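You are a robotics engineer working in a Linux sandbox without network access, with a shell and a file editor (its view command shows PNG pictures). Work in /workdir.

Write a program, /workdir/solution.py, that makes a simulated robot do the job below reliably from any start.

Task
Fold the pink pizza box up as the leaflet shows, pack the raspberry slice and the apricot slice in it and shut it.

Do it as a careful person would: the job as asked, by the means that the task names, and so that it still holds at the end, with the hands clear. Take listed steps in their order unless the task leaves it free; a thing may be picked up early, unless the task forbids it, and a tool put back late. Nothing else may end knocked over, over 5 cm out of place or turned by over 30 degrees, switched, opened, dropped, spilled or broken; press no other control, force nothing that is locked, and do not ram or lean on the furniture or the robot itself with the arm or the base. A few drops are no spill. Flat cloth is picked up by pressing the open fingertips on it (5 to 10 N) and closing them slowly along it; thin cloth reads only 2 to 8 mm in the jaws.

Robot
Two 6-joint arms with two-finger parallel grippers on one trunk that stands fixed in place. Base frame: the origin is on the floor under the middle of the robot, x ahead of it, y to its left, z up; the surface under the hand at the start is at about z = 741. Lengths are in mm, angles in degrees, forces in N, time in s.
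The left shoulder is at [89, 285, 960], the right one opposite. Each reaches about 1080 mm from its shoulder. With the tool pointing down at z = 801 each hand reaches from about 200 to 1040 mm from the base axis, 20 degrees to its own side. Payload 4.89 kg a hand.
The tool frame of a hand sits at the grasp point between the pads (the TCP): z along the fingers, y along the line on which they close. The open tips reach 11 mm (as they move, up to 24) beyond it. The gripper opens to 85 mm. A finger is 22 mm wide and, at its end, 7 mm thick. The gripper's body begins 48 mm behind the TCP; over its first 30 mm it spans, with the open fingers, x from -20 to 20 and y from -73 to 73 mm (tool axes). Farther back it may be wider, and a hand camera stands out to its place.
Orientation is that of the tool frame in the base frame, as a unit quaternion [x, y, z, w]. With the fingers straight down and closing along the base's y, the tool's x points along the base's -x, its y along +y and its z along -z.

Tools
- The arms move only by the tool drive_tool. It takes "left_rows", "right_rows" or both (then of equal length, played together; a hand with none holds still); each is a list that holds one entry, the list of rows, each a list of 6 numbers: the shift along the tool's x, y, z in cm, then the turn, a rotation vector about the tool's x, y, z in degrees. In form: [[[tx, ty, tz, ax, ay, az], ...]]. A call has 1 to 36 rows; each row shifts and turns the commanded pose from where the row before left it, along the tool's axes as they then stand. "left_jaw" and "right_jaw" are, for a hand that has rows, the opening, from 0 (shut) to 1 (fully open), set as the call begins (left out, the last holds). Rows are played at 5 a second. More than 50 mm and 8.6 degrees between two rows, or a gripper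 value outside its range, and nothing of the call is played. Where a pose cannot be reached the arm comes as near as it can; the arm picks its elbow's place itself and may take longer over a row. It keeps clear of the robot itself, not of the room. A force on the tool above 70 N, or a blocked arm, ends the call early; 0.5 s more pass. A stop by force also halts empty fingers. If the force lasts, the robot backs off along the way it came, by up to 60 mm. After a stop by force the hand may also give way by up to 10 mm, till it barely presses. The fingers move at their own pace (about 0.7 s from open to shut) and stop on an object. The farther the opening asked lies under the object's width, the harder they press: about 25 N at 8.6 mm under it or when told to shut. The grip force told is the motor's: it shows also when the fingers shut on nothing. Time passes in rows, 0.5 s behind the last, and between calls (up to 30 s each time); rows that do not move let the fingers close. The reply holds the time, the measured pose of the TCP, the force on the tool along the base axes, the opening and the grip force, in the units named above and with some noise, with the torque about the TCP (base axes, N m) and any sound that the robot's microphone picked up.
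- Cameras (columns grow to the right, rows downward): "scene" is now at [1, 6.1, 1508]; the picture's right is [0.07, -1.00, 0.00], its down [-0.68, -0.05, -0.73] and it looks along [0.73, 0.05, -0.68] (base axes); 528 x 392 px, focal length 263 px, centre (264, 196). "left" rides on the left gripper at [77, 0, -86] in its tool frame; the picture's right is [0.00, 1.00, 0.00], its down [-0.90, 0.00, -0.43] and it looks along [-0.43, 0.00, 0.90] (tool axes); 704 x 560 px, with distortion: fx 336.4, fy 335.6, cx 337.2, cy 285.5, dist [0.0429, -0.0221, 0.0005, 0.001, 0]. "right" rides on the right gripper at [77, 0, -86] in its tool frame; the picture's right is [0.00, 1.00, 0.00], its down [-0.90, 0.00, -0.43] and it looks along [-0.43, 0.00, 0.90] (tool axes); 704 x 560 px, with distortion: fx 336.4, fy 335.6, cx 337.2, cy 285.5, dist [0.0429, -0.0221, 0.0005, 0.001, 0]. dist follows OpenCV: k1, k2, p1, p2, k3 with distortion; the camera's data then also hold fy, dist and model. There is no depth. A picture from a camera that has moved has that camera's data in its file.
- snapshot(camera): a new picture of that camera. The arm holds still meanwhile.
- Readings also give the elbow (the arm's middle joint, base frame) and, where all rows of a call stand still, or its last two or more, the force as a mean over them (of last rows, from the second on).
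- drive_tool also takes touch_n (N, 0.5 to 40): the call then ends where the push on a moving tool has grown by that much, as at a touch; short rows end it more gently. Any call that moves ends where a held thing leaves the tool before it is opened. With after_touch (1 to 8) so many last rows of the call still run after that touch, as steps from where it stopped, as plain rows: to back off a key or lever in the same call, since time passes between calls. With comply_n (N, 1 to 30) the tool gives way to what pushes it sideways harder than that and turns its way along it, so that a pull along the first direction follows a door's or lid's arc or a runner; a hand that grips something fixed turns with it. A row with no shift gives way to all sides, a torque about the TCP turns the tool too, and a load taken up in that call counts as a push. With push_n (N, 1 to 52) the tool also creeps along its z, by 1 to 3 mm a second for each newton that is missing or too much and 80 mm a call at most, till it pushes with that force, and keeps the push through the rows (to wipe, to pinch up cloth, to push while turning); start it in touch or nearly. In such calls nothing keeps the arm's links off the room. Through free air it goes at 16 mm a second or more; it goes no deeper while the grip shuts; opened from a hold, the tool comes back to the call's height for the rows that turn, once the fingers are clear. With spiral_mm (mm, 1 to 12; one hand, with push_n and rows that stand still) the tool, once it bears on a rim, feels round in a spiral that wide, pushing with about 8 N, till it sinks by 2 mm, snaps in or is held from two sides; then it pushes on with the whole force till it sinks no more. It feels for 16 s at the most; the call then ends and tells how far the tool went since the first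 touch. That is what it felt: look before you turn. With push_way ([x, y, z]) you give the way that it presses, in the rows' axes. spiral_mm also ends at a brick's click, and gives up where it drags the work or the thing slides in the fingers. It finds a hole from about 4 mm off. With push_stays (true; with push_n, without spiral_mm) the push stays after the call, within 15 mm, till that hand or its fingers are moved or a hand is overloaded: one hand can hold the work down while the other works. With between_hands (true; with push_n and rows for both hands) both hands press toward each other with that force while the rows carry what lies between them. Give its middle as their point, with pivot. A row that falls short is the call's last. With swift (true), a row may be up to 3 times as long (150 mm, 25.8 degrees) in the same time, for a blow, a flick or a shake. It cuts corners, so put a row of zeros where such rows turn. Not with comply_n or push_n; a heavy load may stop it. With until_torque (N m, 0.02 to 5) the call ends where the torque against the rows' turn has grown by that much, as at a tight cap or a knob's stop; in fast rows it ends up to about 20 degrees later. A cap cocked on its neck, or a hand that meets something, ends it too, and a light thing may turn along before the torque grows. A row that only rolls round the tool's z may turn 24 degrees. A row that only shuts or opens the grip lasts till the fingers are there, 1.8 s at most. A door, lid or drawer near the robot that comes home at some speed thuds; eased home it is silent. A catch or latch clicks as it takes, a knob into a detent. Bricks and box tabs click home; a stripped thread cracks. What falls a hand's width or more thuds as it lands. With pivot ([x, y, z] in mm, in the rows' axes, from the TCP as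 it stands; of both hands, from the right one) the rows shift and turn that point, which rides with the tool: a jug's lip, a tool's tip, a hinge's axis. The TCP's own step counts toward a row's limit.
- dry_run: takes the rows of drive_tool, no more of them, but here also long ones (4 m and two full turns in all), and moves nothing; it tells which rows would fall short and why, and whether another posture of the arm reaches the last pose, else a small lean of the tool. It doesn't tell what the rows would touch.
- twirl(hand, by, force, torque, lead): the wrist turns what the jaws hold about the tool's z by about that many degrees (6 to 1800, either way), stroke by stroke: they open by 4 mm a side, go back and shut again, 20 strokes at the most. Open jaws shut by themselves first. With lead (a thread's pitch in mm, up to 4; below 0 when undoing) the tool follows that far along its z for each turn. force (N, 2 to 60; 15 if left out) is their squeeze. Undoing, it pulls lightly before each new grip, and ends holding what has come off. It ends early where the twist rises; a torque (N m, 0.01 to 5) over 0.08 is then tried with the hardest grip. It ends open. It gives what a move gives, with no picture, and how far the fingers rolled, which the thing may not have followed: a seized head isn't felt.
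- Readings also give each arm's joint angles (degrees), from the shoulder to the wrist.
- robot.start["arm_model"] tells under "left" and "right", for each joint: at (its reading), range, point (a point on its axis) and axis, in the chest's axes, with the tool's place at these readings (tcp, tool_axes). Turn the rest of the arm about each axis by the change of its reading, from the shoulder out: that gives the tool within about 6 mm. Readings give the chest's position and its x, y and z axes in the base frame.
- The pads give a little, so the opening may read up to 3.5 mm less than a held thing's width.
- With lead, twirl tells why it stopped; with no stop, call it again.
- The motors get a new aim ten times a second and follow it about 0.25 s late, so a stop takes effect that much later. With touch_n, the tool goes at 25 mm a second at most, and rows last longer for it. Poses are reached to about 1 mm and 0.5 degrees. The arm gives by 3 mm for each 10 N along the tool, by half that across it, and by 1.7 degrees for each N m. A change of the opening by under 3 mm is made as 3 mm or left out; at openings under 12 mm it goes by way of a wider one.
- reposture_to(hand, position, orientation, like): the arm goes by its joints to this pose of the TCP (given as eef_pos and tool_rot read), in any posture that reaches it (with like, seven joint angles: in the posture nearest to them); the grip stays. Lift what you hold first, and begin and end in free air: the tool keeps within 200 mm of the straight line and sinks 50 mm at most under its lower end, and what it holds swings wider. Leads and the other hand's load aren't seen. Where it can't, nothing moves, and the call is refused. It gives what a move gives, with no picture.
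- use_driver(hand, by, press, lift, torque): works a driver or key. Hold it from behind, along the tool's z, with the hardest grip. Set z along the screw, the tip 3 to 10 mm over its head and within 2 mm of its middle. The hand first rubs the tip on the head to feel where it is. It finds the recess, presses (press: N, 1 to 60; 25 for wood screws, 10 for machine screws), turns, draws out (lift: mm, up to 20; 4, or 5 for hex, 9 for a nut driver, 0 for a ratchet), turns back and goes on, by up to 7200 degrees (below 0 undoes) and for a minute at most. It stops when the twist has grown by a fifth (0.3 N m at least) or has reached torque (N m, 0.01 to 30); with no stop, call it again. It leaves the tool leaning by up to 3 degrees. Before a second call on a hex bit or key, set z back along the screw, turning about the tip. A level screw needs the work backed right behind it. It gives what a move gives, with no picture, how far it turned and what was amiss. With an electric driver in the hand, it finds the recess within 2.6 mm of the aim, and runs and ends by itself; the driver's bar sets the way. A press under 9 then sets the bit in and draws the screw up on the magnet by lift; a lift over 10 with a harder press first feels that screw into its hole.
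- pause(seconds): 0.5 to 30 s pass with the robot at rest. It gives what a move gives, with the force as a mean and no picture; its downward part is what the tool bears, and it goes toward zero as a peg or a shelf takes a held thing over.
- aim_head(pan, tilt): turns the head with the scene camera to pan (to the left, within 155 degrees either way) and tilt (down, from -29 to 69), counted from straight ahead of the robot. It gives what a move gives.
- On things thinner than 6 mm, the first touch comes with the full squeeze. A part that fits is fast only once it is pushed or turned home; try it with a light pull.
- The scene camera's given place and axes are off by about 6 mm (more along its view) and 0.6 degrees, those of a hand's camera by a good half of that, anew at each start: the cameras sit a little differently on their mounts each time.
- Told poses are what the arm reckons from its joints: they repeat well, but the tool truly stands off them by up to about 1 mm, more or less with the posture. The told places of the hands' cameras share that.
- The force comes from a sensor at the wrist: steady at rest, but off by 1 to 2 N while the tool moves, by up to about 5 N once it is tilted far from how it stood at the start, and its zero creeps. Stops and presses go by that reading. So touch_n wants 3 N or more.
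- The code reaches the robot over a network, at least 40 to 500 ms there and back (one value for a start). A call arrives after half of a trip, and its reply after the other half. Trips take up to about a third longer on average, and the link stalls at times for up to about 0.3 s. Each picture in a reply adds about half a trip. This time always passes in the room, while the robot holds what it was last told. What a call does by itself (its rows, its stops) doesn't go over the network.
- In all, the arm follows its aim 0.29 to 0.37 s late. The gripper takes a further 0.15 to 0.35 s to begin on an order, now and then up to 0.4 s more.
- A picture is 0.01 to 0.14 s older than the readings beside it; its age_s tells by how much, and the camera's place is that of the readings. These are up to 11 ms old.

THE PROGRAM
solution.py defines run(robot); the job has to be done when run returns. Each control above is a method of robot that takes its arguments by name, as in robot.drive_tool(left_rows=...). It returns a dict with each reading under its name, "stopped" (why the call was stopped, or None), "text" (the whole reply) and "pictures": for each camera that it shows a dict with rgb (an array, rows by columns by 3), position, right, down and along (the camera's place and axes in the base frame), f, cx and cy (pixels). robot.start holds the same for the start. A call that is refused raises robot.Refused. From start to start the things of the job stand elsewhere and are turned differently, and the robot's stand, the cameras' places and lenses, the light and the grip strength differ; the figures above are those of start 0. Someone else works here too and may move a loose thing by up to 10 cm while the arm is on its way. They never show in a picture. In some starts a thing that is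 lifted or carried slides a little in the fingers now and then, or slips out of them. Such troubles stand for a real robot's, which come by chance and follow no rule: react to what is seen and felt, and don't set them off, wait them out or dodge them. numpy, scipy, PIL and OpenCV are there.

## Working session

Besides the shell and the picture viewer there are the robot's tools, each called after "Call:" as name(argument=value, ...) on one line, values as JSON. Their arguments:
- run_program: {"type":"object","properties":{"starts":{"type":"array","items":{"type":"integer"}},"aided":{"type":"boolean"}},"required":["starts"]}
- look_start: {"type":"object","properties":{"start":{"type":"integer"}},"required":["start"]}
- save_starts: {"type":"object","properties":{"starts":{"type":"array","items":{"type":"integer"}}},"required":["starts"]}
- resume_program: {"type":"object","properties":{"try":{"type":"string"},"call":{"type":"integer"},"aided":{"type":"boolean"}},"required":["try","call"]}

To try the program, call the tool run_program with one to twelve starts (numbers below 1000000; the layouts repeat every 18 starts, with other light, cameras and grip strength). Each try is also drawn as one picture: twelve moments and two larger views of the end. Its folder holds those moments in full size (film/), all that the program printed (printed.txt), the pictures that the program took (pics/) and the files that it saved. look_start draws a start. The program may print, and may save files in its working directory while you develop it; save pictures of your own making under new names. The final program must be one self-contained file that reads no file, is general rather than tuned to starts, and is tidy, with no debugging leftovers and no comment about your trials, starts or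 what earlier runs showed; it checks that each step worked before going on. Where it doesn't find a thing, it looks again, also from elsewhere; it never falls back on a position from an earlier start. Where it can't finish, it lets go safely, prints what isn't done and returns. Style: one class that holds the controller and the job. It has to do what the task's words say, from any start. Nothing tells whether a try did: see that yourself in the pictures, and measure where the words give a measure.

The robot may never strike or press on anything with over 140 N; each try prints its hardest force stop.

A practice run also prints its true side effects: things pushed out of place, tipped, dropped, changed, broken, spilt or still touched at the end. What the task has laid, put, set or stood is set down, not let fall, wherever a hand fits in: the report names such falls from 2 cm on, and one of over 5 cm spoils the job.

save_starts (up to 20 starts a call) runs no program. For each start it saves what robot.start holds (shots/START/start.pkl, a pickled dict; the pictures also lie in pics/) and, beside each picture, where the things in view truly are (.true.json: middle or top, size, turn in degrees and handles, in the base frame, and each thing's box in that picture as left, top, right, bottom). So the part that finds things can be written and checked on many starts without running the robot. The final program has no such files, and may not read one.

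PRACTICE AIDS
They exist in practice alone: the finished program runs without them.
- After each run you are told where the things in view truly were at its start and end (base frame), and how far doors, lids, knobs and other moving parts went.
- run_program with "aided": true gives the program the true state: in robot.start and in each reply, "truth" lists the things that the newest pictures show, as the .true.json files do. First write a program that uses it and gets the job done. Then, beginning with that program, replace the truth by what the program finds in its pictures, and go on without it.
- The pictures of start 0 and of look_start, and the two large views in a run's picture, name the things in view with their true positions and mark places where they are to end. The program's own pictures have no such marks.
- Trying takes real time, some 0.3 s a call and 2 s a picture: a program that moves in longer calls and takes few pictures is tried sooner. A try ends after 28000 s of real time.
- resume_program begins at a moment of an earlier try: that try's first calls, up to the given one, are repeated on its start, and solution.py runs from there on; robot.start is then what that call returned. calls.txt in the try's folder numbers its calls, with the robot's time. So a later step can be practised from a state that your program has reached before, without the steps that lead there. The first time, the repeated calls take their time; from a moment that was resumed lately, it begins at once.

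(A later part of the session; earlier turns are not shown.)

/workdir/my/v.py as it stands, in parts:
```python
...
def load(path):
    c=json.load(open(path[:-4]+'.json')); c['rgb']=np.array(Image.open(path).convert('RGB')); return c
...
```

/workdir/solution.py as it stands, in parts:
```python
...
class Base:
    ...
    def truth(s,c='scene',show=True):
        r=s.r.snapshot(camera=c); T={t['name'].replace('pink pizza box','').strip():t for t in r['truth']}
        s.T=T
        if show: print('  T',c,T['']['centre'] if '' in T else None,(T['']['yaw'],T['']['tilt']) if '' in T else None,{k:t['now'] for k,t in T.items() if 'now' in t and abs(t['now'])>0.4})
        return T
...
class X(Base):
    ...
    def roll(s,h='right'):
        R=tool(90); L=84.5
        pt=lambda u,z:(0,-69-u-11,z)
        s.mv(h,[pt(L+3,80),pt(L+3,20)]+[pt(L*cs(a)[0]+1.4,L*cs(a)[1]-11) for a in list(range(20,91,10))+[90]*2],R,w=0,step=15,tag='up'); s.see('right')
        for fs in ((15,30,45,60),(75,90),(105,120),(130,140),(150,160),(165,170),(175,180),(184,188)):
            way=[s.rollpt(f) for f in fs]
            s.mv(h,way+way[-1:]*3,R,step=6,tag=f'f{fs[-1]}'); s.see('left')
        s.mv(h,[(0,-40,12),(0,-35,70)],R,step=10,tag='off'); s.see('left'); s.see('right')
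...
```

View /workdir/my/a.png

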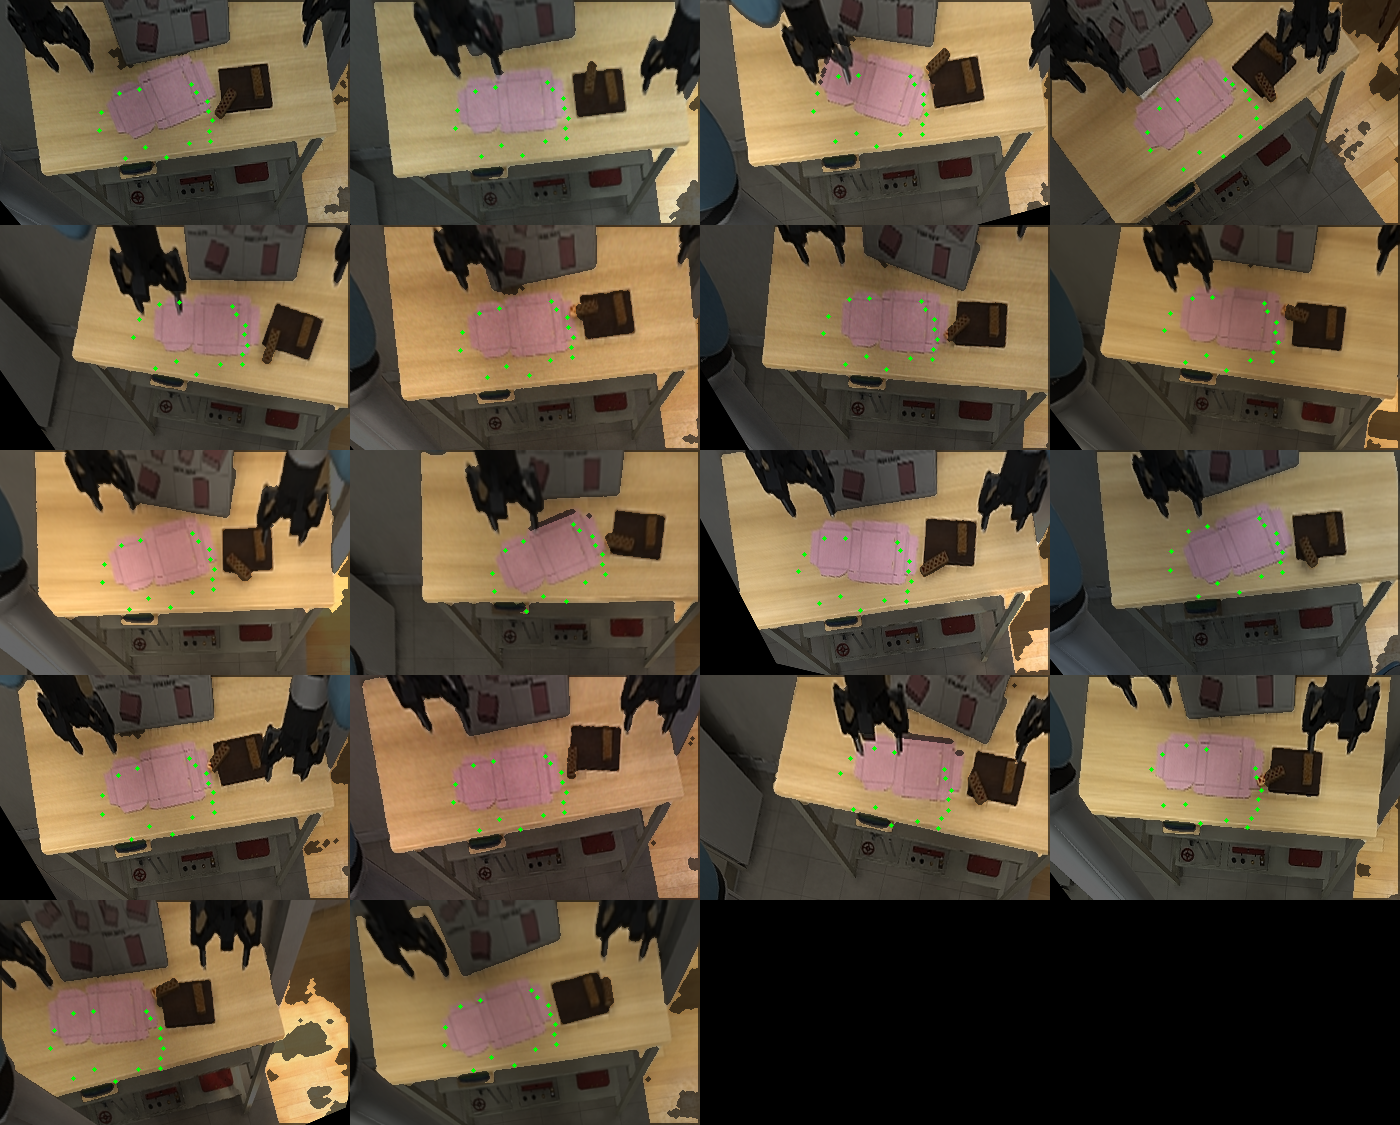

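```bash
cd /workdir && mkdir -p src && cat > src/a_head.py <<'E'
"""Fold the pink pizza box, pack both slices in it and shut it.

Poses are given in the box frame: its origin lies on the table under the middle of the box's
floor, y points from the front wall to the lid and x from the near side to the far one. A
waypoint is a pair of the place between the fingertips and the attitude of the tool.
"""
import cv2
import numpy as np
from scipy import ndimage
from scipy.optimize import least_squares, minimize
from scipy.spatial.transform import Rotation

CARD = 2.8
HALF = CARD / 2
FINGER = 11.0  # half the width of a finger
OPEN = 85.0
SLICE = np.array([110.0, 34.0, 17.0])
BOARD = 12.0
MOUNT_SPREAD = np.array([0.5, 0.5, 0.5, 4, 4, 6])  # of a camera on its mount: degrees, mm


def cos(angle):
    return np.cos(np.radians(angle))


def sin(angle):
    return np.sin(np.radians(angle))


def unit(vector):
    return np.asarray(vector, float) / np.linalg.norm(vector, axis=-1, keepdims=True)


def turn(x=0.0, y=0.0, z=0.0):
    """Matrix of a rotation vector given in degrees."""
    return Rotation.from_rotvec([x, y, z], degrees=True).as_matrix()


def tool(yaw=0.0, lean=0.0, toward=0.0):
    """Fingers down, closing along y, then turned by yaw, with the wrist leaning to a bearing."""
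    return turn(-lean * sin(toward), lean * cos(toward)) @ turn(z=yaw) @ np.diag([-1.0, 1, -1])


def tip_length(opening):
    """How far the fingertips reach beyond the TCP; they swing on a linkage."""
    return np.sqrt(57.5 ** 2 - (opening / 2 - 5.7) ** 2) - 33.7


def blank_panels():
    """The flat blank: name -> (parent, point on the crease, way from the crease, outline)."""
    def whole(*half):
        return list(half) + [(-x, y) for x, y in reversed(half)]

    panels = {
        "floor": (None, (0, 0), (0, 1), whole((81.5, -69), (81.5, 69))),
        "front": ("floor", (0, -69), (0, -1), whole((83, -69), (83, -109))),
        "top": ("front", (0, -109), (0, -1), whole((79, -109), (79, -115))),
        "inner": ("top", (0, -115), (0, -1), whole(
            (79, -115), (76.5, -153.5), (62, -153.5), (61, -156), (29, -156), (28, -153.5))),
        "back": ("floor", (0, 69), (0, 1), whole((82, 69), (82, 108))),
        "lid": ("back", (0, 108), (0, 1), whole((77.5, 108), (77.5, 236.5))),
        "flap": ("lid", (0, 236.5), (0, 1), whole((71, 236.5), (61, 268.5))),
    }
    for side, sign in (("near", -1), ("far", 1)):
        wall = side + " side"
        for name, parent, crease, way, outline in (
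                ("side", "floor", (81.5, 25), (1, 0),
                 [(81.5, -66.5), (121, -66.5), (121, 66.5), (81.5, 66.5)]),
                ("back ear", wall, (102, 66), (0, 1),
                 [(119, 66), (119, 93.3), (109.5, 112.3), (85, 112.3), (85, 66)]),
                ("front ear", wall, (102, -66), (0, -1),
                 [(119, -66), (119, -98.3), (109.5, -117.3), (85, -117.3), (85, -66)]),
                ("wing", "lid", (77, 190), (1, 0),
                 [(77, 115), (96, 127), (108.5, 150), (108.5, 219), (77, 229)])):
            panels[f"{side} {name}"] = (parent, *(np.multiply(part, (sign, 1))
                                                  for part in (crease, way, outline)))
    return {name: (parent, np.array([*crease, HALF]), np.array([*way, 0.0]),
                   np.array([(*corner, HALF) for corner in outline]))
            for name, (parent, crease, way, outline) in panels.items()}


PANELS = blank_panels()


def folded(name, points, angles):
    """Where points of a panel of the flat blank lie once the creases stand at these angles."""
    while name != "floor":
        parent, crease, way, _ = PANELS[name]
        if angles[name]:
            points = (points - crease) @ turn(angles[name] * way[1], -angles[name] * way[0]).T + crease
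        name = parent
    return points


def along_outline(outline, spacing):
    """Evenly spaced points on a closed outline, and its direction at each."""
    points, directions = [], []
    for start, end in zip(outline, np.roll(outline, -1, axis=0)):
        count = int(np.linalg.norm(end - start) / spacing)
        points += [start + (end - start) * (i + 0.5) / count for i in range(count)]
        directions += [unit(end - start)] * count
    return np.array(points), np.array(directions)


def placed(points, pose):
    """Box-frame points in the base frame; a pose is x, y, z and yaw."""
    return np.asarray(points, float) @ turn(z=pose[3]).T + pose[:3]


def camera_pose(view, mount):
    """Place and axes of a picture's camera, corrected for how it sits on its mount."""
    axes = np.column_stack([view["right"], view["down"], view["along"]])
    return view["position"] + axes @ mount[3:], axes @ turn(*mount[:3])


def project(view, mount, points):
    """Pixel columns and rows of base-frame points."""
    place, axes = camera_pose(view, mount)
    local = (points - place) @ axes
    x, y = (local[..., i] / np.maximum(local[..., 2], 1) for i in (0, 1))
    k1, k2, p1, p2, k3 = view.get("dist", np.zeros(5))
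    r2 = np.minimum(x * x + y * y, 2.0)
    radial = 1 + r2 * (k1 + r2 * (k2 + r2 * k3))
    x, y = (x * radial + 2 * p1 * x * y + p2 * (r2 + 2 * x * x),
            y * radial + 2 * p2 * x * y + p1 * (r2 + 2 * y * y))
    return np.stack([view["f"] * x + view["cx"], view.get("fy", view["f"]) * y + view["cy"]], -1)


def sample(image, pixels):
    """Interpolated values of a one-channel picture; zero outside it."""
    return ndimage.map_coordinates(image, [pixels[..., 1], pixels[..., 0]], float, order=1)


def classify(view):
    """Add to a picture its colours, taken against the table's, and masks of card and table."""
    level = np.log(cv2.GaussianBlur(np.asarray(view["rgb"], np.float32), (0, 0), 0.8) + 4)
    red, blue, light = level[..., 0] - level[..., 1], level[..., 2] - level[..., 1], level[..., 1]
    table = (abs(blue + 0.42) < 0.22) & (abs(red - 0.18) < 0.15) & (light > 4.2)
    if not table.any():
        table = light > 0
    red, blue, light = (channel - np.median(channel[table]) for channel in (red, blue, light))
    return dict(view, red=red, blue=blue, light=light,
                pink=(blue > 0.25) & (red > 0.02) & (light > -1.7),
                wood=(abs(blue) < 0.18) & (abs(red - 0.03) < 0.14) & (light > -0.9))


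def silhouette(view, mount, pose, angles):
    """Points on the box's outline in a picture: panels, flat places and outward directions."""
    place, _ = camera_pose(view, mount)
    mask = np.zeros(view["pink"].shape, np.uint8)
    names, flats, points, normals = [], [], [], []
    for name, (_, _, _, outline) in PANELS.items():
        def world(flat):
            return placed(folded(name, flat, angles), pose)

        for depth in np.linspace(-HALF, HALF, 5):
            corners = np.clip(project(view, mount, world(outline + [0, 0, depth])), -3000, 3000)
            cv2.fillPoly(mask, [np.round(corners * 8).astype(np.int32)], 1, shift=3)
        middle, direction = along_outline(outline, 5)
        for flat in (middle - [0, 0, HALF], middle + [0, 0, HALF]):
            names += [name] * len(flat)
            flats.append(flat)
            points.append(world(flat))
            normals.append(unit(np.cross(world(flat + direction) - points[-1], points[-1] - place)))
    flats, points, normals = (np.vstack(part) for part in (flats, points, normals))
    pixels = project(view, mount, points)
    across = unit(project(view, mount, points + normals) - pixels)
    ahead, behind = (sample(mask, pixels + side * across) for side in (1.8, -1.8))
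    keep = (abs(ahead - behind) > 0.9) & ((pixels > 6) & (pixels < np.array(mask.shape[::-1]) - 7)).all(1)
    normals *= np.sign(behind - ahead)[:, None]
    return np.array(names)[keep], flats[keep], normals[keep] @ turn(z=pose[3])


def fold_all(names, flats, angles):
    points = np.empty_like(flats)
    for name in set(names):
        points[names == name] = folded(name, flats[names == name], angles)
    return points


def find_edges(view, mount, pose, angles, span):
    """Match the expected outline with the picture's borders of card and table, up to span mm off."""
    names, flats, normals = silhouette(view, mount, pose, angles)
    points = fold_all(names, flats, angles)
    pixels = project(view, mount, placed(points, pose))
    across = project(view, mount, placed(points + normals, pose)) - pixels
    scale = np.linalg.norm(across, axis=1, keepdims=True)
    across /= scale
    offsets = np.linspace(-1, 1, 81) * (span * scale + 1.5)

    def profile(channel, shift):
        return sample(view[channel], pixels[:, None] + (offsets + shift)[..., None] * across[:, None])

    border = (profile("pink", -2 - CARD * scale) > 0.5) & (profile("wood", 3.5) > 0.5)
    drop = (profile("blue", -1.2) - profile("blue", 1.2)) * border
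    rows = np.arange(len(pixels))
    best = np.argmax(drop * (1 - 0.3 * np.linspace(-1, 1, 81) ** 2), axis=1)
    near = abs(offsets - offsets[rows, best][:, None]) < 2
    weight = np.maximum(drop - 0.5 * drop[rows, best][:, None], 0) * near + 1e-9
    found = pixels + across * ((weight * offsets).sum(1) / weight.sum(1))[:, None]
    good = drop[rows, best] > 0.1
    in_sight = good | (np.maximum(profile("pink", 0), profile("wood", 0)).mean(1) > 0.7)
    return (names[good], flats[good], found[good], across[good]), in_sight.sum()


def fit_box(views, mount, pose, angles, loose=(), spread=(30, 30, 0.01, 10), mount_spread=1e-3,
            spans=(10, 5, 2, 1)):
    """Fit the box's pose, its loose creases and the camera's mount to outlines in pictures.

    Returns these three and the share of the outline in sight that was matched.
    """
    prior = np.concatenate([pose, mount, [angles[name] for name in loose]])
    spread = np.concatenate([spread, np.broadcast_to(mount_spread, 6), np.full(len(loose), 10.0)])

    def unpack(scaled):
        values = prior + scaled * spread
        return values[4:10], values[:4], {**angles, **dict(zip(loose, values[10:]))}

    def misses(scaled):
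        new_mount, new_pose, new_angles = unpack(scaled)
        parts = []
        for view, ((names, flats, found, across), _) in zip(views, matches):
            pixels = project(view, new_mount, placed(fold_all(names, flats, new_angles), new_pose))
            miss = ((pixels - found) * across).sum(1)
            parts.append(miss / (1 + miss * miss) ** 0.3)
        return np.concatenate(parts + [scaled])

    state = np.zeros(len(prior))
    for span in spans:
        matches = [find_edges(view, *unpack(state), span) for view in views]
        state = least_squares(misses, state, method="lm", xtol=1e-4, ftol=1e-4).x
    matched = sum(len(edges[0]) for edges, _ in matches)
    return (*unpack(state), matched / max(30, sum(count for _, count in matches)))


def search_box(view, mount, pose, angles, distance, yaws):
    """Rough pose of the box from a search all round a guess."""
    steps = np.arange(-distance, distance + 1, 8.0)
    shifts = np.array([(x, y, 0) for x in steps for y in steps])
    best = (-1, pose)
    for yaw in yaws:
        trial = pose + [0, 0, 0, yaw]
        names, flats, normals = (part[::3] for part in silhouette(view, mount, trial, angles))
        points = fold_all(names, flats, angles)
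        inner, outer = (project(view, mount, placed(points + side * normals, trial) + shifts[:, None])
                        for side in (-9, 9))
        score = (sample(view["pink"], inner) * sample(view["wood"], outer)).sum(1)
        if score.max() > best[0]:
            best = (score.max(), trial + [*shifts[score.argmax()], 0])
    return best[1]


E
cat > src/b_ctrl.py <<'E'
class PizzaBoxPacker:
    """The controller of both arms, and the job."""

    def __init__(self, robot):
        self.robot = robot
        self.reading = robot.start
        self.aim = {hand: self.measured(hand) for hand in ("left", "right")}
        self.opening = {"left": OPEN, "right": OPEN}
        self.mount = {camera: np.zeros(6) for camera in ("left", "right", "scene")}
        self.box = np.array([0.0, 0.0, 741.0, 0.0])
        self.angles = dict.fromkeys(PANELS, 0.0)
        self.side_lean = np.eye(3)  # of the right hand, where its arm would fall short upright

    # ----- Moving and feeling -----

    def measured(self, hand):
        return (np.array(self.reading[hand + "_eef_pos"], float),
                Rotation.from_quat(self.reading[hand + "_tool_rot"]).as_matrix())

    def waypoint(self, hand):
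        """Where a hand is now."""
        place, axes = self.measured(hand)
        tip = place + axes[:, 2] * tip_length(self.width(hand))
        back = turn(z=-self.box[3])
        return back @ (tip - self.box[:3]), back @ axes

    def width(self, hand):
        return self.reading[hand + "_grip_width"]

    def force(self, hand):
        return turn(z=-self.box[3]) @ self.reading[hand + "_force"]

    def move(self, hand, path, attitude=None, jaw=None, step=40, rest=0, **options):
        """Lead the fingertips along waypoints, or along points at one attitude.

        Rows are step mm long at most; rest rows stand still at the end. Tells whether the path
        was played to its end.
        """
        if jaw is not None:
            self.opening[hand] = jaw
            options[hand + "_jaw"] = float(jaw / OPEN)
        place, axes = self.aim[hand]
        rows = []
        for tip, goal_axes in path if attitude is None else [(point, attitude) for point in path]:
            goal_axes = turn(z=self.box[3]) @ goal_axes
            goal = placed(tip, self.box) - goal_axes[:, 2] * tip_length(self.opening[hand])
            swing = Rotation.from_matrix(axes.T @ goal_axes).as_rotvec(degrees=True)
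            count = int(max(np.linalg.norm(goal - place) / step, np.linalg.norm(swing) / 8)) + 1
            for _ in range(count):
                rows.append(np.concatenate([axes.T @ (goal - place) / 10, swing]) / count)
                axes = axes @ turn(*swing / count)
            place = goal
        rows = np.array(rows + [np.zeros(6)] * rest).tolist()
        for first in range(0, len(rows), 36):
            self.reading = self.robot.drive_tool(**{hand + "_rows": [rows[first:first + 36]]}, **options)
            if self.reading["stopped"] or "out of reach" in self.reading["text"]:
                self.aim = {name: self.measured(name) for name in self.aim}
                why = self.reading["stopped"] or "a pose is out of reach"
                if "touch_n" in options or "left the tool" in why:
                    return False
                raise RuntimeError(f"the {hand} arm was held up ({why})")
        self.aim[hand] = place, axes
        return True

    def hover(self, hand, path, attitude=None, **options):
        """Move to a place in free air, and count further steps from where the hand truly came."""
        done = self.move(hand, path, attitude, rest=1, **options)
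        self.aim[hand] = self.measured(hand)
        return done

    def rise(self, hand, height, **options):
        tip, attitude = self.waypoint(hand)
        return self.hover(hand, [(tip[0], tip[1], max(height, tip[2]))], attitude, step=25, **options)

    def hold_down(self, hand, point, attitude, force=42, above=70):
        """Pin the box to the table with shut fingertips; the push stays while the other hand works."""
        point = point + np.array([0, 0, FINGER * abs(attitude[2, 0]) + 7 * abs(attitude[2, 1])])
        self.hover(hand, [(point[0], point[1], above), point + [0, 0, 6]], attitude, jaw=0)
        free = self.force(hand)
        # The arm creeps outward under load, so the push is aimed a little toward the robot.
        way = attitude.T @ unit([-0.17, 0, -1])
        self.move(hand, [point + [0, 0, 0.5]], attitude, rest=3,
                  push_n=force, push_way=way.tolist(), push_stays=True)
        if (self.force(hand) - free)[2] < force / 2 or abs(self.waypoint(hand)[0][2] - point[2]) > 5:
            raise RuntimeError("the box could not be held down")

    def let_go(self, hand, height=70):
        """End a hold; its push has left the arm's aim well below the hand."""
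        self.aim[hand] = self.measured(hand)
        self.rise(hand, height + 25)

    def park(self, hand):
        """Take a hand up and to its own side, out of the head camera's sight of the table."""
        self.rise(hand, 150)
        place = np.array([430, 560 if hand == "left" else -480, self.box[2] + 260])
        back = turn(z=-self.box[3])
        self.hover(hand, [back @ (place - self.box[:3])], back @ tool())

    def spare_reach(self, hand, tip, axes):
        """How much farther an arm could stretch at base-frame poses of its shut fingertips."""
        model = self.robot.start["arm_model"][hand]
        wrist = tip - 265 * axes[:, 2] - model["point"][0] - self.robot.start["chest position"]
        distance = np.maximum(np.hypot(wrist[..., 0], wrist[..., 1]), 134)
        bearing = (np.arctan2(wrist[..., 1], wrist[..., 0])
                   + np.arcsin(133 / distance) * (1 if hand == "left" else -1))
        pitch = np.arctan2(axes[0, 2] * np.cos(bearing) + axes[1, 2] * np.sin(bearing), -axes[2, 2])
        return 817 - np.hypot(np.sqrt(distance ** 2 - 133 ** 2) - 100 * np.cos(pitch),
                              wrist[..., 2] - 100 * np.sin(pitch))

    # ----- Finding the box -----

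    def picture(self, camera):
        return classify(self.robot.snapshot(camera=camera)["pictures"][camera])

    def picture_from(self, hand, tip, attitude):
        self.hover(hand, [tip], attitude, jaw=OPEN)
        return self.picture(hand)

    def table_grid(self):
        """Base-frame points of the table's plane, 4 mm apart."""
        x, y = np.mgrid[200:1300:4, -900:1000:4]
        return np.stack([x, y, np.full(x.shape, self.box[2])], -1)

    def spot_blank(self, view):
        """Pose of the flat blank in a picture of the head camera, or None."""
        grid, mount = self.table_grid(), self.mount["scene"]
        pink = ndimage.binary_opening(sample(view["pink"], project(view, mount, grid)) > 0.5, iterations=2)
        labels, count = ndimage.label(pink)
        if not count:
            return None
        patch = grid[labels == np.bincount(labels[pink]).argmax()]
        long_way = np.linalg.eigh(np.cov(patch[:, :2].T))[1][:, 1]
        fits = []
        for way in (long_way, -long_way):
            guess = np.array([*(patch.mean(0) - [*(50 * way), 0]), np.degrees(np.arctan2(-way[0], way[1]))])
            guess = search_box(view, mount, guess, self.angles, 48, range(-9, 10, 3))
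            fits.append(fit_box([view], mount, guess, self.angles))
        _, pose, _, share = max(fits, key=lambda fit: fit[3])
        return pose if share > 0.7 else None

    def find_blank(self):
        """Find the blank with the head camera, looking about if need be."""
        for pan in (None, 0, 30, -30):
            if pan is not None:
                self.reading = self.robot.aim_head(pan=pan, tilt=45)
            view = self.picture("scene")
            pose = self.spot_blank(view)
            if pose is not None:
                self.box = pose
                return view
        raise RuntimeError("the flat box was not found")

    def calibrate(self, hand, stations, spread):
        """Learn how a hand's camera sits, and where the blank lies, from pictures at several stations."""
        views = [self.picture_from(hand, *station) for station in stations]
        mount, pose, _, share = fit_box(views, np.zeros(6), self.box, self.angles, (), spread,
                                        MOUNT_SPREAD, (20, 10, 5, 2, 1))
        if share > 0.85:
            self.mount[hand], self.box = mount, pose
        return share > 0.85

E
cat > src/dev.py <<'E'

import sys, pickle
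class Dev(PizzaBoxPacker):
    def __init__(s,robot):
        sys.stdout=open('log.txt','w',buffering=1); np.set_printoptions(suppress=True,precision=1,linewidth=200)
        super().__init__(robot); s.n=0; s.T={}
    def picture(s,camera):
        r=s.robot.snapshot(camera=camera); s.n+=1
        pickle.dump(dict(view=r['pictures'][camera],truth=r.get('truth'),box=s.box,angles=s.angles,mount=s.mount[camera]),open(f'v{s.n:03d}_{camera}.pkl','wb'))
        s.T={t['name'].replace('pink pizza box','').strip():t for t in r.get('truth',[])}
        return classify(r['pictures'][camera])
E
cat src/a_head.py src/b_ctrl.py src/dev.py > solution.py; cat >> solution.py <<'E'
def run(robot):
    s=Dev(robot); s.park('left'); s.park('right'); print(s.reading.get('pictures',{}).keys())
    s.find_blank(); T=dict(s.T); print('scene',s.box,s.T[''])
    ok=s.calibrate('left',[((-10,110,200),tool(-90)),((-10,55,200),tool()),((-10,0,200),tool(90)),((0,-30,110),tool(0,25,180)),((0,170,110),tool())],(30,30,10,10))
    print(ok,s.box,s.mount['left'].round(2).tolist())
    s.hover('left',[(-100,0,60),(-100,0,8)],tool()); f=s.force('left'); s.move('left',[(-100,0,-1)],tool(),step=3,rest=3); print('touch',s.waypoint('left')[0],s.force('left')-f)
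    s.rise('left',100); s.hover('left',[(-50,250,200)],tool())
    ok=s.calibrate('right',[((-40,-150,170),tool(-40,10,180)),((-40,-130,150),tool(0,10,180)),((0,-70,130),tool(90,20,-120))],(1.2,1.2,.7,.2))
    print(ok,s.box,s.mount['right'].round(2).tolist())
    s.park('left')
    for n in ('raspberry slice','apricot slice'):
        t=T[n]; s.box=np.array([*t['centre'][:2],s.box[2],(t['yaw']-20+90)%180-70])
        for y in (-35,35):
            for lean in (0,10,20,30,40):
                R=tool(0,lean,200-s.box[3])
                if s.spare_reach('right',placed((20,y,90),s.box),turn(z=s.box[3])@R)>15: break
            s.picture_from('right',(20,y,90),R)
E
cat > my/t1.py <<'E'
import sys,time,pickle; sys.path.insert(0,'my'); from tr import *
exec(open('src/a_head.py').read()+open('src/b_ctrl.py').read())
np.set_printoptions(suppress=True,precision=1)
class R: pass
for i in range(18):
    r=R(); r.start=pickle.load(open(f'shots/{i}/start.pkl','rb')); s=PizzaBoxPacker(r); t=time.time()
    p=s.spot_blank(classify(r.start['pictures']['scene'])); b=truth(i)['pink pizza box']
    print(i,p if p is None else p-[*b['centre'],b['yaw']],round(time.time()-t,1))
E
python3 my/t1.py
```

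```text
0 [-0.8  3.5 -1.  -0.3] 0.4
1 [13.6 11.1 -3.   0.4] 0.4
2 [ 20.   12.5 -10.    0.7] 0.3
3 [-18.8   7.7   3.    0.8] 0.3
4 [-1.9 -1.9 -7.   0. ] 0.3
5 [-2.5  8.8  1.   0.4] 0.4
6 [-14.7  -0.8   4.   -0.2] 0.4
7 None 0.0
8 [-10.2 -15.3   9.   -1. ] 0.4
9 [16.1 20.4 -7.   0.8] 0.4
10 [-4.4  8.  -2.   0.7] 0.4
11 [-4.8  4.5 -5.  -0.2] 0.4
12 [-1.   4.8 -7.   1. ] 0.4
13 [-13.7   4.5   7.   -0.2] 0.4
14 [22.2 -1.6 -6.   1.3] 0.4
15 [3.  8.3 8.  0.6] 0.4
16 [-5.3  7.4 -2.  -0.2] 0.4
17 [-10.5  -6.8   2.   -0.6] 0.4
```

```bash
cd /workdir && python3 - <<'E'
for f in ('src/a_head.py','solution.py'):
    t=open(f).read()
    t=t.replace('''    table = (abs(blue + 0.42) < 0.22) & (abs(red - 0.18) < 0.15) & (light > 4.2)
    if not table.any():
        table = light > 0
''','''    table, shade = light > 0, -0.43
    for tolerance in (0.15, 0.08, 0.08):
        alike = (abs(blue - shade) < tolerance) & (abs(red - 0.19) < 0.14) & (light > 4.2)
        if alike.any():
            table, shade = alike, np.median(blue[alike])
''')
    open(f,'w').write(t)
E
python3 my/t1.py | tr '\n' ';'
```

```text
0 [-0.7  3.5 -1.  -0.3] 0.4;1 [13.6 11.1 -3.   0.4] 0.4;2 [ 20.1  12.5 -10.    0.8] 0.4;3 [-18.7   7.6   3.    0.8] 0.4;4 [-1.9 -1.9 -7.   0. ] 0.4;5 [-2.5  9.   1.   0.4] 0.4;6 [-14.7  -0.9   4.   -0.2] 0.4;7 [ -2.6 -10.6  -1.   -0.5] 0.4;8 [-10.2 -15.2   9.   -1. ] 0.4;9 [16.1 20.3 -7.   0.8] 0.4;10 [-4.4  8.  -2.   0.7] 0.4;11 [-4.8  4.5 -5.  -0.1] 0.4;12 [-1.   4.8 -7.   1. ] 0.4;13 [-13.6   4.4   7.   -0.2] 0.4;14 [22.2 -1.6 -6.   1.3] 0.4;15 [3.  8.3 8.  0.6] 0.4;16 [-5.5  7.4 -2.  -0.2] 0.4;17 [-10.5  -6.8   2.   -0.6] 0.4;
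```

Call:
run_program(starts=[17,7,10,3], aided=true)

```text
start 17: the program ran to its end; ended at 56 s after 35 calls; force stops 0; side effects: none; picture: runs/031_start17/film.png
truly, at the start (base frame, mm): pink pizza box middle [751.0, 263.0, 739.0], turned 20.0 degrees; raspberry slice middle [828.0, -128.0, 755.0], turned -173.0 degrees; pink pizza box inside top [751.0, 265.0, 741.0], turned 20.0 degrees; apricot slice middle [823.0, -62.0, 758.0], turned 18.0 degrees; pink pizza box left lid wing middle [607.0, 397.0, 739.0], turned to 0.0 degrees (shut 90.0, open 0.0); pink pizza box left back ear middle [627.0, 313.0, 739.0], turned to 0.0 degrees (shut 90.0, open 0.0); pink pizza box lid middle [694.0, 426.0, 739.0], turned to 0.0 degrees (shut 90.0, open 0.0); pink pizza box lid flap middle [668.0, 500.0, 739.0], turned to 0.0 degrees (shut 90.0, open 0.0); pink pizza box back wall middle [722.0, 347.0, 739.0], turned to -0.0 degrees (shut 90.0, open 0.0); pink pizza box left side middle [656.0, 230.0, 739.0], turned to 0.0 degrees (shut 90.0, open 0.0); pink pizza box right lid wing middle [779.0, 459.0, 739.0], turned to 0.0 degrees (shut 90.0, open 0.0); pink pizza box right back ear middle [817.0, 380.0, 739.0], turned to 0.0 degrees (shut 90.0, open 0.0); pastry board middle [812.0, -18.0, 744.0], turned -75.0 degrees; pink pizza box right side middle [847.0, 297.0, 739.0], turned to 0.0 degrees (shut 90.0, open 0.0); pink pizza box left front ear middle [686.0, 145.0, 739.0], turned to -0.0 degrees (shut 90.0, open 0.0); pink pizza box front wall middle [781.0, 180.0, 739.0], turned to -0.0 degrees (shut 90.0, open 0.0)
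truly, at the end (base frame, mm): pink pizza box middle [751.0, 263.0, 739.0], turned 19.0 degrees; raspberry slice middle [828.0, -128.0, 755.0], turned -173.0 degrees; pink pizza box inside top [751.0, 265.0, 741.0], turned 19.0 degrees; apricot slice middle [823.0, -62.0, 758.0], turned 18.0 degrees; pastry board middle [812.0, -18.0, 744.0], turned -75.0 degrees; pink pizza box inner wall middle [796.0, 137.0, 739.0], turned to -0.0 degrees (shut 90.0, open 0.0); pink pizza box wall top middle [789.0, 158.0, 739.0], turned to -0.0 degrees (shut 90.0, open 0.0); pink pizza box front wall middle [781.0, 180.0, 739.0], turned to 0.0 degrees (shut 90.0, open 0.0); pink pizza box left front ear middle [686.0, 145.0, 739.0], turned to 0.0 degrees (shut 90.0, open 0.0); pink pizza box right front ear middle [877.0, 212.0, 739.0], turned to 0.0 degrees (shut 90.0, open 0.0); pink pizza box left side middle [656.0, 230.0, 739.0], turned to -0.0 degrees (shut 90.0, open 0.0); pink pizza box right side middle [847.0, 297.0, 739.0], turned to -0.0 degrees (shut 90.0, open 0.0); pink pizza box left lid wing middle [607.0, 398.0, 739.0], turned to 0.0 degrees (shut 90.0, open 0.0); pink pizza box lid flap middle [668.0, 500.0, 739.0], turned to -0.0 degrees (shut 90.0, open 0.0); box leaflet middle [1071.0, 293.0, 870.0], turned -68.0 degrees; pink pizza box back wall middle [722.0, 347.0, 739.0], turned to -0.0 degrees (shut 90.0, open 0.0)
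truly, parts that move: pink pizza box left lid wing turns from 90 (shut) to 0 (open) degrees: 0 at the start, 0 to 0 on the way, 0 at the end; pink pizza box left back ear turns from 90 (shut) to 0 (open) degrees: 0 at the start, 0 to 0 on the way, 0 at the end; pink pizza box lid turns from 90 (shut) to 0 (open) degrees: 0 at the start, 0 to 0 on the way, 0 at the end; pink pizza box lid flap turns from 90 (shut) to 0 (open) degrees: 0 at the start, 0 to 0 on the way, -0 at the end; pink pizza box back wall turns from 90 (shut) to 0 (open) degrees: -0 at the start, -0 to -0 on the way, -0 at the end; pink pizza box left side turns from 90 (shut) to 0 (open) degrees: 0 at the start, 0 to 0 on the way, -0 at the end; pink pizza box right lid wing turns from 90 (shut) to 0 (open) degrees: 0 at the start, 0 to 0 on the way, 0 at the end; pink pizza box right back ear turns from 90 (shut) to 0 (open) degrees: 0 at the start, 0 to 0 on the way, 0 at the end

start 7: the program ran to its end; ended at 54 s after 35 calls; force stops 0; side effects: none; picture: runs/031_start7/film.png
truly, at the start (base frame, mm): pink pizza box middle [823.0, 117.0, 742.0], turned -6.0 degrees; raspberry slice middle [828.0, -67.0, 760.0], turned 61.0 degrees; pink pizza box inside top [823.0, 119.0, 743.0], turned -6.0 degrees; apricot slice middle [786.0, -211.0, 761.0], turned -3.0 degrees; pink pizza box left back ear middle [732.0, 216.0, 742.0], turned to 0.0 degrees (shut 90.0, open 0.0); pink pizza box left lid wing middle [751.0, 301.0, 742.0], turned to 0.0 degrees (shut 90.0, open 0.0); pink pizza box left side middle [722.0, 129.0, 742.0], turned to 0.0 degrees (shut 90.0, open 0.0); pink pizza box back wall middle [833.0, 206.0, 742.0], turned to -0.0 degrees (shut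 90.0, open 0.0); pink pizza box lid middle [842.0, 289.0, 742.0], turned to -0.0 degrees (shut 90.0, open 0.0); pink pizza box left front ear middle [713.0, 39.0, 742.0], turned to 0.0 degrees (shut 90.0, open 0.0); pink pizza box lid flap middle [851.0, 367.0, 742.0], turned to 0.0 degrees (shut 90.0, open 0.0); pink pizza box front wall middle [813.0, 29.0, 742.0], turned to -0.0 degrees (shut 90.0, open 0.0); pink pizza box wall top middle [810.0, 6.0, 742.0], turned to 0.0 degrees (shut 90.0, open 0.0); pink pizza box right lid wing middle [933.0, 281.0, 742.0], turned to 0.0 degrees (shut 90.0, open 0.0); pink pizza box right back ear middle [933.0, 194.0, 742.0], turned to 0.0 degrees (shut 90.0, open 0.0); pastry board middle [791.0, -166.0, 746.0], turned -96.0 degrees
truly, at the end (base frame, mm): pink pizza box middle [823.0, 117.0, 742.0], turned -6.0 degrees; raspberry slice middle [828.0, -67.0, 760.0], turned 61.0 degrees; pink pizza box inside top [823.0, 119.0, 743.0], turned -6.0 degrees; apricot slice middle [786.0, -211.0, 761.0], turned -3.0 degrees; pastry board middle [791.0, -166.0, 746.0], turned -96.0 degrees; pink pizza box inner wall middle [808.0, -16.0, 742.0], turned to -0.0 degrees (shut 90.0, open 0.0); pink pizza box wall top middle [811.0, 6.0, 742.0], turned to -0.0 degrees (shut 90.0, open 0.0); pink pizza box front wall middle [813.0, 29.0, 742.0], turned to 0.0 degrees (shut 90.0, open 0.0); pink pizza box right front ear middle [913.0, 17.0, 742.0], turned to 0.0 degrees (shut 90.0, open 0.0); pink pizza box left front ear middle [713.0, 39.0, 742.0], turned to 0.0 degrees (shut 90.0, open 0.0); pink pizza box right side middle [923.0, 106.0, 742.0], turned to -0.0 degrees (shut 90.0, open 0.0); pink pizza box left side middle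 [722.0, 129.0, 742.0], turned to -0.0 degrees (shut 90.0, open 0.0); pink pizza box back wall middle [833.0, 206.0, 742.0], turned to -0.0 degrees (shut 90.0, open 0.0); box leaflet middle [1137.0, 63.0, 873.0], turned -98.0 degrees; pink pizza box right back ear middle [933.0, 194.0, 742.0], turned to 0.0 degrees (shut 90.0, open 0.0); pink pizza box left back ear middle [732.0, 216.0, 742.0], turned to 0.0 degrees (shut 90.0, open 0.0)
truly, parts that move: pink pizza box left back ear turns from 90 (shut) to 0 (open) degrees: 0 at the start, 0 to 0 on the way, 0 at the end; pink pizza box left lid wing turns from 90 (shut) to 0 (open) degrees: 0 at the start, 0 to 0 on the way, 0 at the end; pink pizza box left side turns from 90 (shut) to 0 (open) degrees: 0 at the start, 0 to 0 on the way, -0 at the end; pink pizza box back wall turns from 90 (shut) to 0 (open) degrees: -0 at the start, -0 to -0 on the way, -0 at the end; pink pizza box lid turns from 90 (shut) to 0 (open) degrees: -0 at the start, -0 to -0 on the way, 0 at the end; pink pizza box left front ear turns from 90 (shut) to 0 (open) degrees: 0 at the start, 0 to 0 on the way, 0 at the end; pink pizza box lid flap turns from 90 (shut) to 0 (open) degrees: 0 at the start, 0 to 0 on the way, -0 at the end; pink pizza box front wall turns from 90 (shut) to 0 (open) degrees: -0 at the start, -0 to -0 on the way, 0 at the end

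start 10: the program ran to its end; ended at 62 s after 35 calls; force stops 0; side effects: none; picture: runs/031_start10/film.png
truly, at the start (base frame, mm): pink pizza box middle [793.0, 178.0, 743.0], turned -5.0 degrees; raspberry slice middle [731.0, -42.0, 759.0], turned -64.0 degrees; pink pizza box inside top [793.0, 180.0, 745.0], turned -5.0 degrees; apricot slice middle [824.0, -151.0, 762.0], turned -1.0 degrees; pastry board middle [827.0, -106.0, 748.0], turned -94.0 degrees; pink pizza box left back ear middle [700.0, 274.0, 743.0], turned to 0.0 degrees (shut 90.0, open 0.0); pink pizza box left side middle [692.0, 186.0, 743.0], turned to 0.0 degrees (shut 90.0, open 0.0); pink pizza box left lid wing middle [717.0, 360.0, 743.0], turned to 0.0 degrees (shut 90.0, open 0.0); pink pizza box left front ear middle [685.0, 97.0, 743.0], turned to -0.0 degrees (shut 90.0, open 0.0); pink pizza box back wall middle [801.0, 266.0, 743.0], turned to -0.0 degrees (shut 90.0, open 0.0); pink pizza box inner wall middle [782.0, 44.0, 743.0], turned to 0.0 degrees (shut 90.0, open 0.0); pink pizza box lid middle [808.0, 349.0, 743.0], turned to 0.0 degrees (shut 90.0, open 0.0); pink pizza box front wall middle [786.0, 89.0, 743.0], turned to -0.0 degrees (shut 90.0, open 0.0); pink pizza box wall top middle [784.0, 67.0, 743.0], turned to 0.0 degrees (shut 90.0, open 0.0); pink pizza box lid flap middle [814.0, 428.0, 743.0], turned to 0.0 degrees (shut 90.0, open 0.0)
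truly, at the end (base frame, mm): pink pizza box middle [793.0, 178.0, 743.0], turned -5.0 degrees; raspberry slice middle [731.0, -42.0, 759.0], turned -64.0 degrees; pink pizza box inside top [793.0, 179.0, 745.0], turned -5.0 degrees; apricot slice middle [824.0, -151.0, 762.0], turned -1.0 degrees; pastry board middle [827.0, -106.0, 748.0], turned -94.0 degrees; pink pizza box inner wall middle [782.0, 44.0, 743.0], turned to -0.0 degrees (shut 90.0, open 0.0); pink pizza box wall top middle [784.0, 67.0, 743.0], turned to -0.0 degrees (shut 90.0, open 0.0); pink pizza box right front ear middle [886.0, 80.0, 743.0], turned to 0.0 degrees (shut 90.0, open 0.0); pink pizza box front wall middle [786.0, 89.0, 743.0], turned to 0.0 degrees (shut 90.0, open 0.0); pink pizza box left front ear middle [685.0, 97.0, 743.0], turned to 0.0 degrees (shut 90.0, open 0.0); pink pizza box right side middle [894.0, 169.0, 743.0], turned to -0.0 degrees (shut 90.0, open 0.0); pink pizza box left side middle [692.0, 186.0, 743.0], turned to -0.0 degrees (shut 90.0, open 0.0); box leaflet middle [1082.0, 169.0, 874.0], turned -81.0 degrees; pink pizza box right back ear middle [901.0, 257.0, 743.0], turned to -0.0 degrees (shut 90.0, open 0.0); pink pizza box back wall middle [801.0, 266.0, 743.0], turned to -0.0 degrees (shut 90.0, open 0.0); pink pizza box left back ear middle [700.0, 274.0, 743.0], turned to 0.0 degrees (shut 90.0, open 0.0)
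truly, parts that move: pink pizza box left back ear turns from 90 (shut) to 0 (open) degrees: 0 at the start, 0 to 0 on the way, 0 at the end; pink pizza box left side turns from 90 (shut) to 0 (open) degrees: 0 at the start, 0 to 0 on the way, -0 at the end; pink pizza box left lid wing turns from 90 (shut) to 0 (open) degrees: 0 at the start, 0 to 0 on the way, 0 at the end; pink pizza box left front ear turns from 90 (shut) to 0 (open) degrees: -0 at the start, -0 to -0 on the way, 0 at the end; pink pizza box back wall turns from 90 (shut) to 0 (open) degrees: -0 at the start, -0 to -0 on the way, -0 at the end; pink pizza box inner wall turns from 90 (shut) to 0 (open) degrees: 0 at the start, 0 to 0 on the way, -0 at the end; pink pizza box lid turns from 90 (shut) to 0 (open) degrees: 0 at the start, 0 to 0 on the way, 0 at the end; pink pizza box front wall turns from 90 (shut) to 0 (open) degrees: -0 at the start, -0 to -0 on the way, 0 at the end

start 3: the program crashed; ended at 41 s after 20 calls; force stops 0; side effects: none; picture: runs/031_start3/film.png
truly, at the start (base frame, mm): pink pizza box middle [831.0, 308.0, 738.0], turned 37.0 degrees; raspberry slice middle [839.0, 23.0, 757.0], turned 34.0 degrees; pink pizza box inside top [830.0, 310.0, 740.0], turned 37.0 degrees; apricot slice middle [978.0, -3.0, 757.0], turned 48.0 degrees; pink pizza box left lid wing middle [652.0, 391.0, 738.0], turned to 0.0 degrees (shut 90.0, open 0.0); pink pizza box left front ear middle [806.0, 175.0, 738.0], turned to -0.0 degrees (shut 90.0, open 0.0); pink pizza box left back ear middle [698.0, 317.0, 738.0], turned to 0.0 degrees (shut 90.0, open 0.0); pink pizza box lid flap middle [679.0, 508.0, 738.0], turned to 0.0 degrees (shut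 90.0, open 0.0); pastry board middle [946.0, 29.0, 743.0], turned -45.0 degrees; pink pizza box lid middle [727.0, 445.0, 738.0], turned to 0.0 degrees (shut 90.0, open 0.0); pink pizza box left side middle [751.0, 247.0, 738.0], turned to 0.0 degrees (shut 90.0, open 0.0); pink pizza box back wall middle [777.0, 379.0, 738.0], turned to -0.0 degrees (shut 90.0, open 0.0)
truly, at the end (base frame, mm): pink pizza box middle [831.0, 308.0, 738.0], turned 37.0 degrees; raspberry slice middle [839.0, 23.0, 757.0], turned 34.0 degrees; pink pizza box inside top [830.0, 310.0, 740.0], turned 37.0 degrees; apricot slice middle [978.0, -3.0, 757.0], turned 48.0 degrees; pink pizza box left front ear middle [806.0, 175.0, 738.0], turned to 0.0 degrees (shut 90.0, open 0.0); pink pizza box lid flap middle [679.0, 508.0, 738.0], turned to -0.0 degrees (shut 90.0, open 0.0); pastry board middle [946.0, 29.0, 743.0], turned -45.0 degrees; pink pizza box inner wall middle [913.0, 202.0, 738.0], turned to -0.0 degrees (shut 90.0, open 0.0); pink pizza box left lid wing middle [652.0, 391.0, 738.0], turned to 0.0 degrees (shut 90.0, open 0.0); pink pizza box wall top middle [899.0, 219.0, 738.0], turned to -0.0 degrees (shut 90.0, open 0.0); pink pizza box lid middle [727.0, 445.0, 738.0], turned to 0.0 degrees (shut 90.0, open 0.0); pink pizza box front wall middle [885.0, 238.0, 738.0], turned to 0.0 degrees (shut 90.0, open 0.0); pink pizza box left side middle [751.0, 247.0, 738.0], turned to -0.0 degrees (shut 90.0, open 0.0); pink pizza box right lid wing middle [798.0, 503.0, 738.0], turned to 0.0 degrees (shut 90.0, open 0.0); pink pizza box back wall middle [777.0, 379.0, 738.0], turned to -0.0 degrees (shut 90.0, open 0.0); pink pizza box left back ear middle [698.0, 317.0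, 738.0], turned to 0.0 degrees (shut 90.0, open 0.0)
truly, parts that move: pink pizza box left lid wing turns from 90 (shut) to 0 (open) degrees: 0 at the start, 0 to 0 on the way, 0 at the end; pink pizza box left front ear turns from 90 (shut) to 0 (open) degrees: -0 at the start, -0 to -0 on the way, 0 at the end; pink pizza box left back ear turns from 90 (shut) to 0 (open) degrees: 0 at the start, 0 to 0 on the way, 0 at the end; pink pizza box lid flap turns from 90 (shut) to 0 (open) degrees: 0 at the start, 0 to 0 on the way, -0 at the end; pink pizza box lid turns from 90 (shut) to 0 (open) degrees: 0 at the start, 0 to 0 on the way, 0 at the end; pink pizza box left side turns from 90 (shut) to 0 (open) degrees: 0 at the start, 0 to 0 on the way, -0 at the end; pink pizza box back wall turns from 90 (shut) to 0 (open) degrees: -0 at the start, -0 to -0 on the way, -0 at the end; pink pizza box right lid wing turns from 90 (shut) to 0 (open) degrees: 0 at the start, 0 to 0 on the way, 0 at the end
Traceback (most recent call last):
  File "solution.py", line 434, in run
    ok=s.calibrate('right',[((-40,-150,170),tool(-40,10,180)),((-40,-130,150),tool(0,10,180)),((0,-70,130),tool(90,20,-120))],(1.2,1.2,.7,.2))
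  File "solution.py", line 409, in calibrate
    views = [self.picture_from(hand, *station) for station in stations]
             ~~~~~~~~~~~~~~~~~^^^^^^^^^^^^^^^^
  File "solution.py", line 370, in picture_from
    self.hover(hand, [tip], attitude, jaw=OPEN)
    ~~~~~~~~~~^^^^^^^^^^^^^^^^^^^^^^^^^^^^^^^^^
  File "solution.py", line 321, in hover
    done = self.move(hand, path, attitude, rest=1, **options)
  File "solution.py", line 315, in move
    raise RuntimeError(f"the {hand} arm was held up ({why})")
RuntimeError: the right arm was held up (a pose is out of reach)
```

```bash
cd /workdir && for d in runs/031*; do echo $d; cat $d/log.txt $d/printed.txt| cut -c1-200; done
```

```text
runs/031_start10
dict_keys([])
scene [788.6 186.  741.   -4.4] {'name': 'pink pizza box', 'centre': [793.0, 178.0, 743.0], 'size': [163.0, 138.0, 3.0], 'yaw': -5.0, 'tilt': 0, 'foot_top_z': [742.0, 745.0]}
True [793.5 177.2 742.9  -4.8] [-0.24, 0.08, -0.1, -2.64, 0.57, -1.79]
touch [-100.4   -0.2    2.8] [-1.5  0.7  6.4]
True [792.6 178.3 743.1  -4.8] [-0.1, 0.08, 0.26, -1.08, 1.49, -4.41]
runs/031_start17
dict_keys([])
scene [740.3 256.2 741.   19.4] {'name': 'pink pizza box', 'centre': [751.0, 263.0, 739.0], 'size': [163.0, 138.0, 3.0], 'yaw': 20.0, 'tilt': 0, 'foot_top_z': [738.0, 741.0]}
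True [751.  263.1 738.6  19.4] [-0.28, -0.09, 0.0, -1.17, 1.11, -5.25]
touch [-100.3    0.1    2. ] [-2.1 -1.5  7.2]
True [750.5 263.6 738.6  19.5] [0.21, -0.01, -0.04, -0.36, -4.05, -5.65]
runs/031_start3
dict_keys([])
scene [812.3 315.6 741.   37.7] {'name': 'pink pizza box', 'centre': [831.0, 308.0, 738.0], 'size': [163.0, 138.0, 3.0], 'yaw': 37.0, 'tilt': 0, 'foot_top_z': [737.0, 740.0]}
True [831.1 308.5 737.3  37.5] [0.16, -0.18, -0.15, 2.27, 1.69, -1.66]
touch [-100.3    0.     2.5] [-1.3  2.5  8.2]
Traceback (most recent call last):
  File "solution.py", line 434, in run
    ok=s.calibrate('right',[((-40,-150,170),tool(-40,10,180)),((-40,-130,150),tool(0,10,180)),((0,-70,130),tool(90,20,-120))],(1.2,1.2,.7,.2))
  File "solution.py", line 409, in calibrate
    views = [self.picture_from(hand, *station) for station in stations]
             ~~~~~~~~~~~~~~~~~^^^^^^^^^^^^^^^^
  File "solution.py", line 370, in picture_from
    self.hover(hand, [tip], attitude, jaw=OPEN)
    ~~~~~~~~~~^^^^^^^^^^^^^^^^^^^^^^^^^^^^^^^^^
  File "solution.py", line 321, in hover
    done = self.move(hand, path, attitude, rest=1, **options)
  File "solution.py", line 315, in move
    raise RuntimeError(f"the {hand} arm was held up ({why})")
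RuntimeError: the right arm was held up (a pose is out of reach)
runs/031_start7
dict_keys([])
scene [820.5 106.4 741.   -6.5] {'name': 'pink pizza box', 'centre': [823.0, 117.0, 742.0], 'size': [163.0, 138.0, 3.0], 'yaw': -6.0, 'tilt': 0, 'foot_top_z': [740.0, 743.0]}
True [822.5 118.5 741.1  -6.4] [0.02, -0.11, -0.19, 2.49, -1.41, 5.0]
touch [-99.3  -0.3   2.4] [-1.5  0.   6.1]
True [822.8 117.8 741.6  -6.4] [-0.27, 0.22, -0.07, -0.91, -2.87, -2.07]
```

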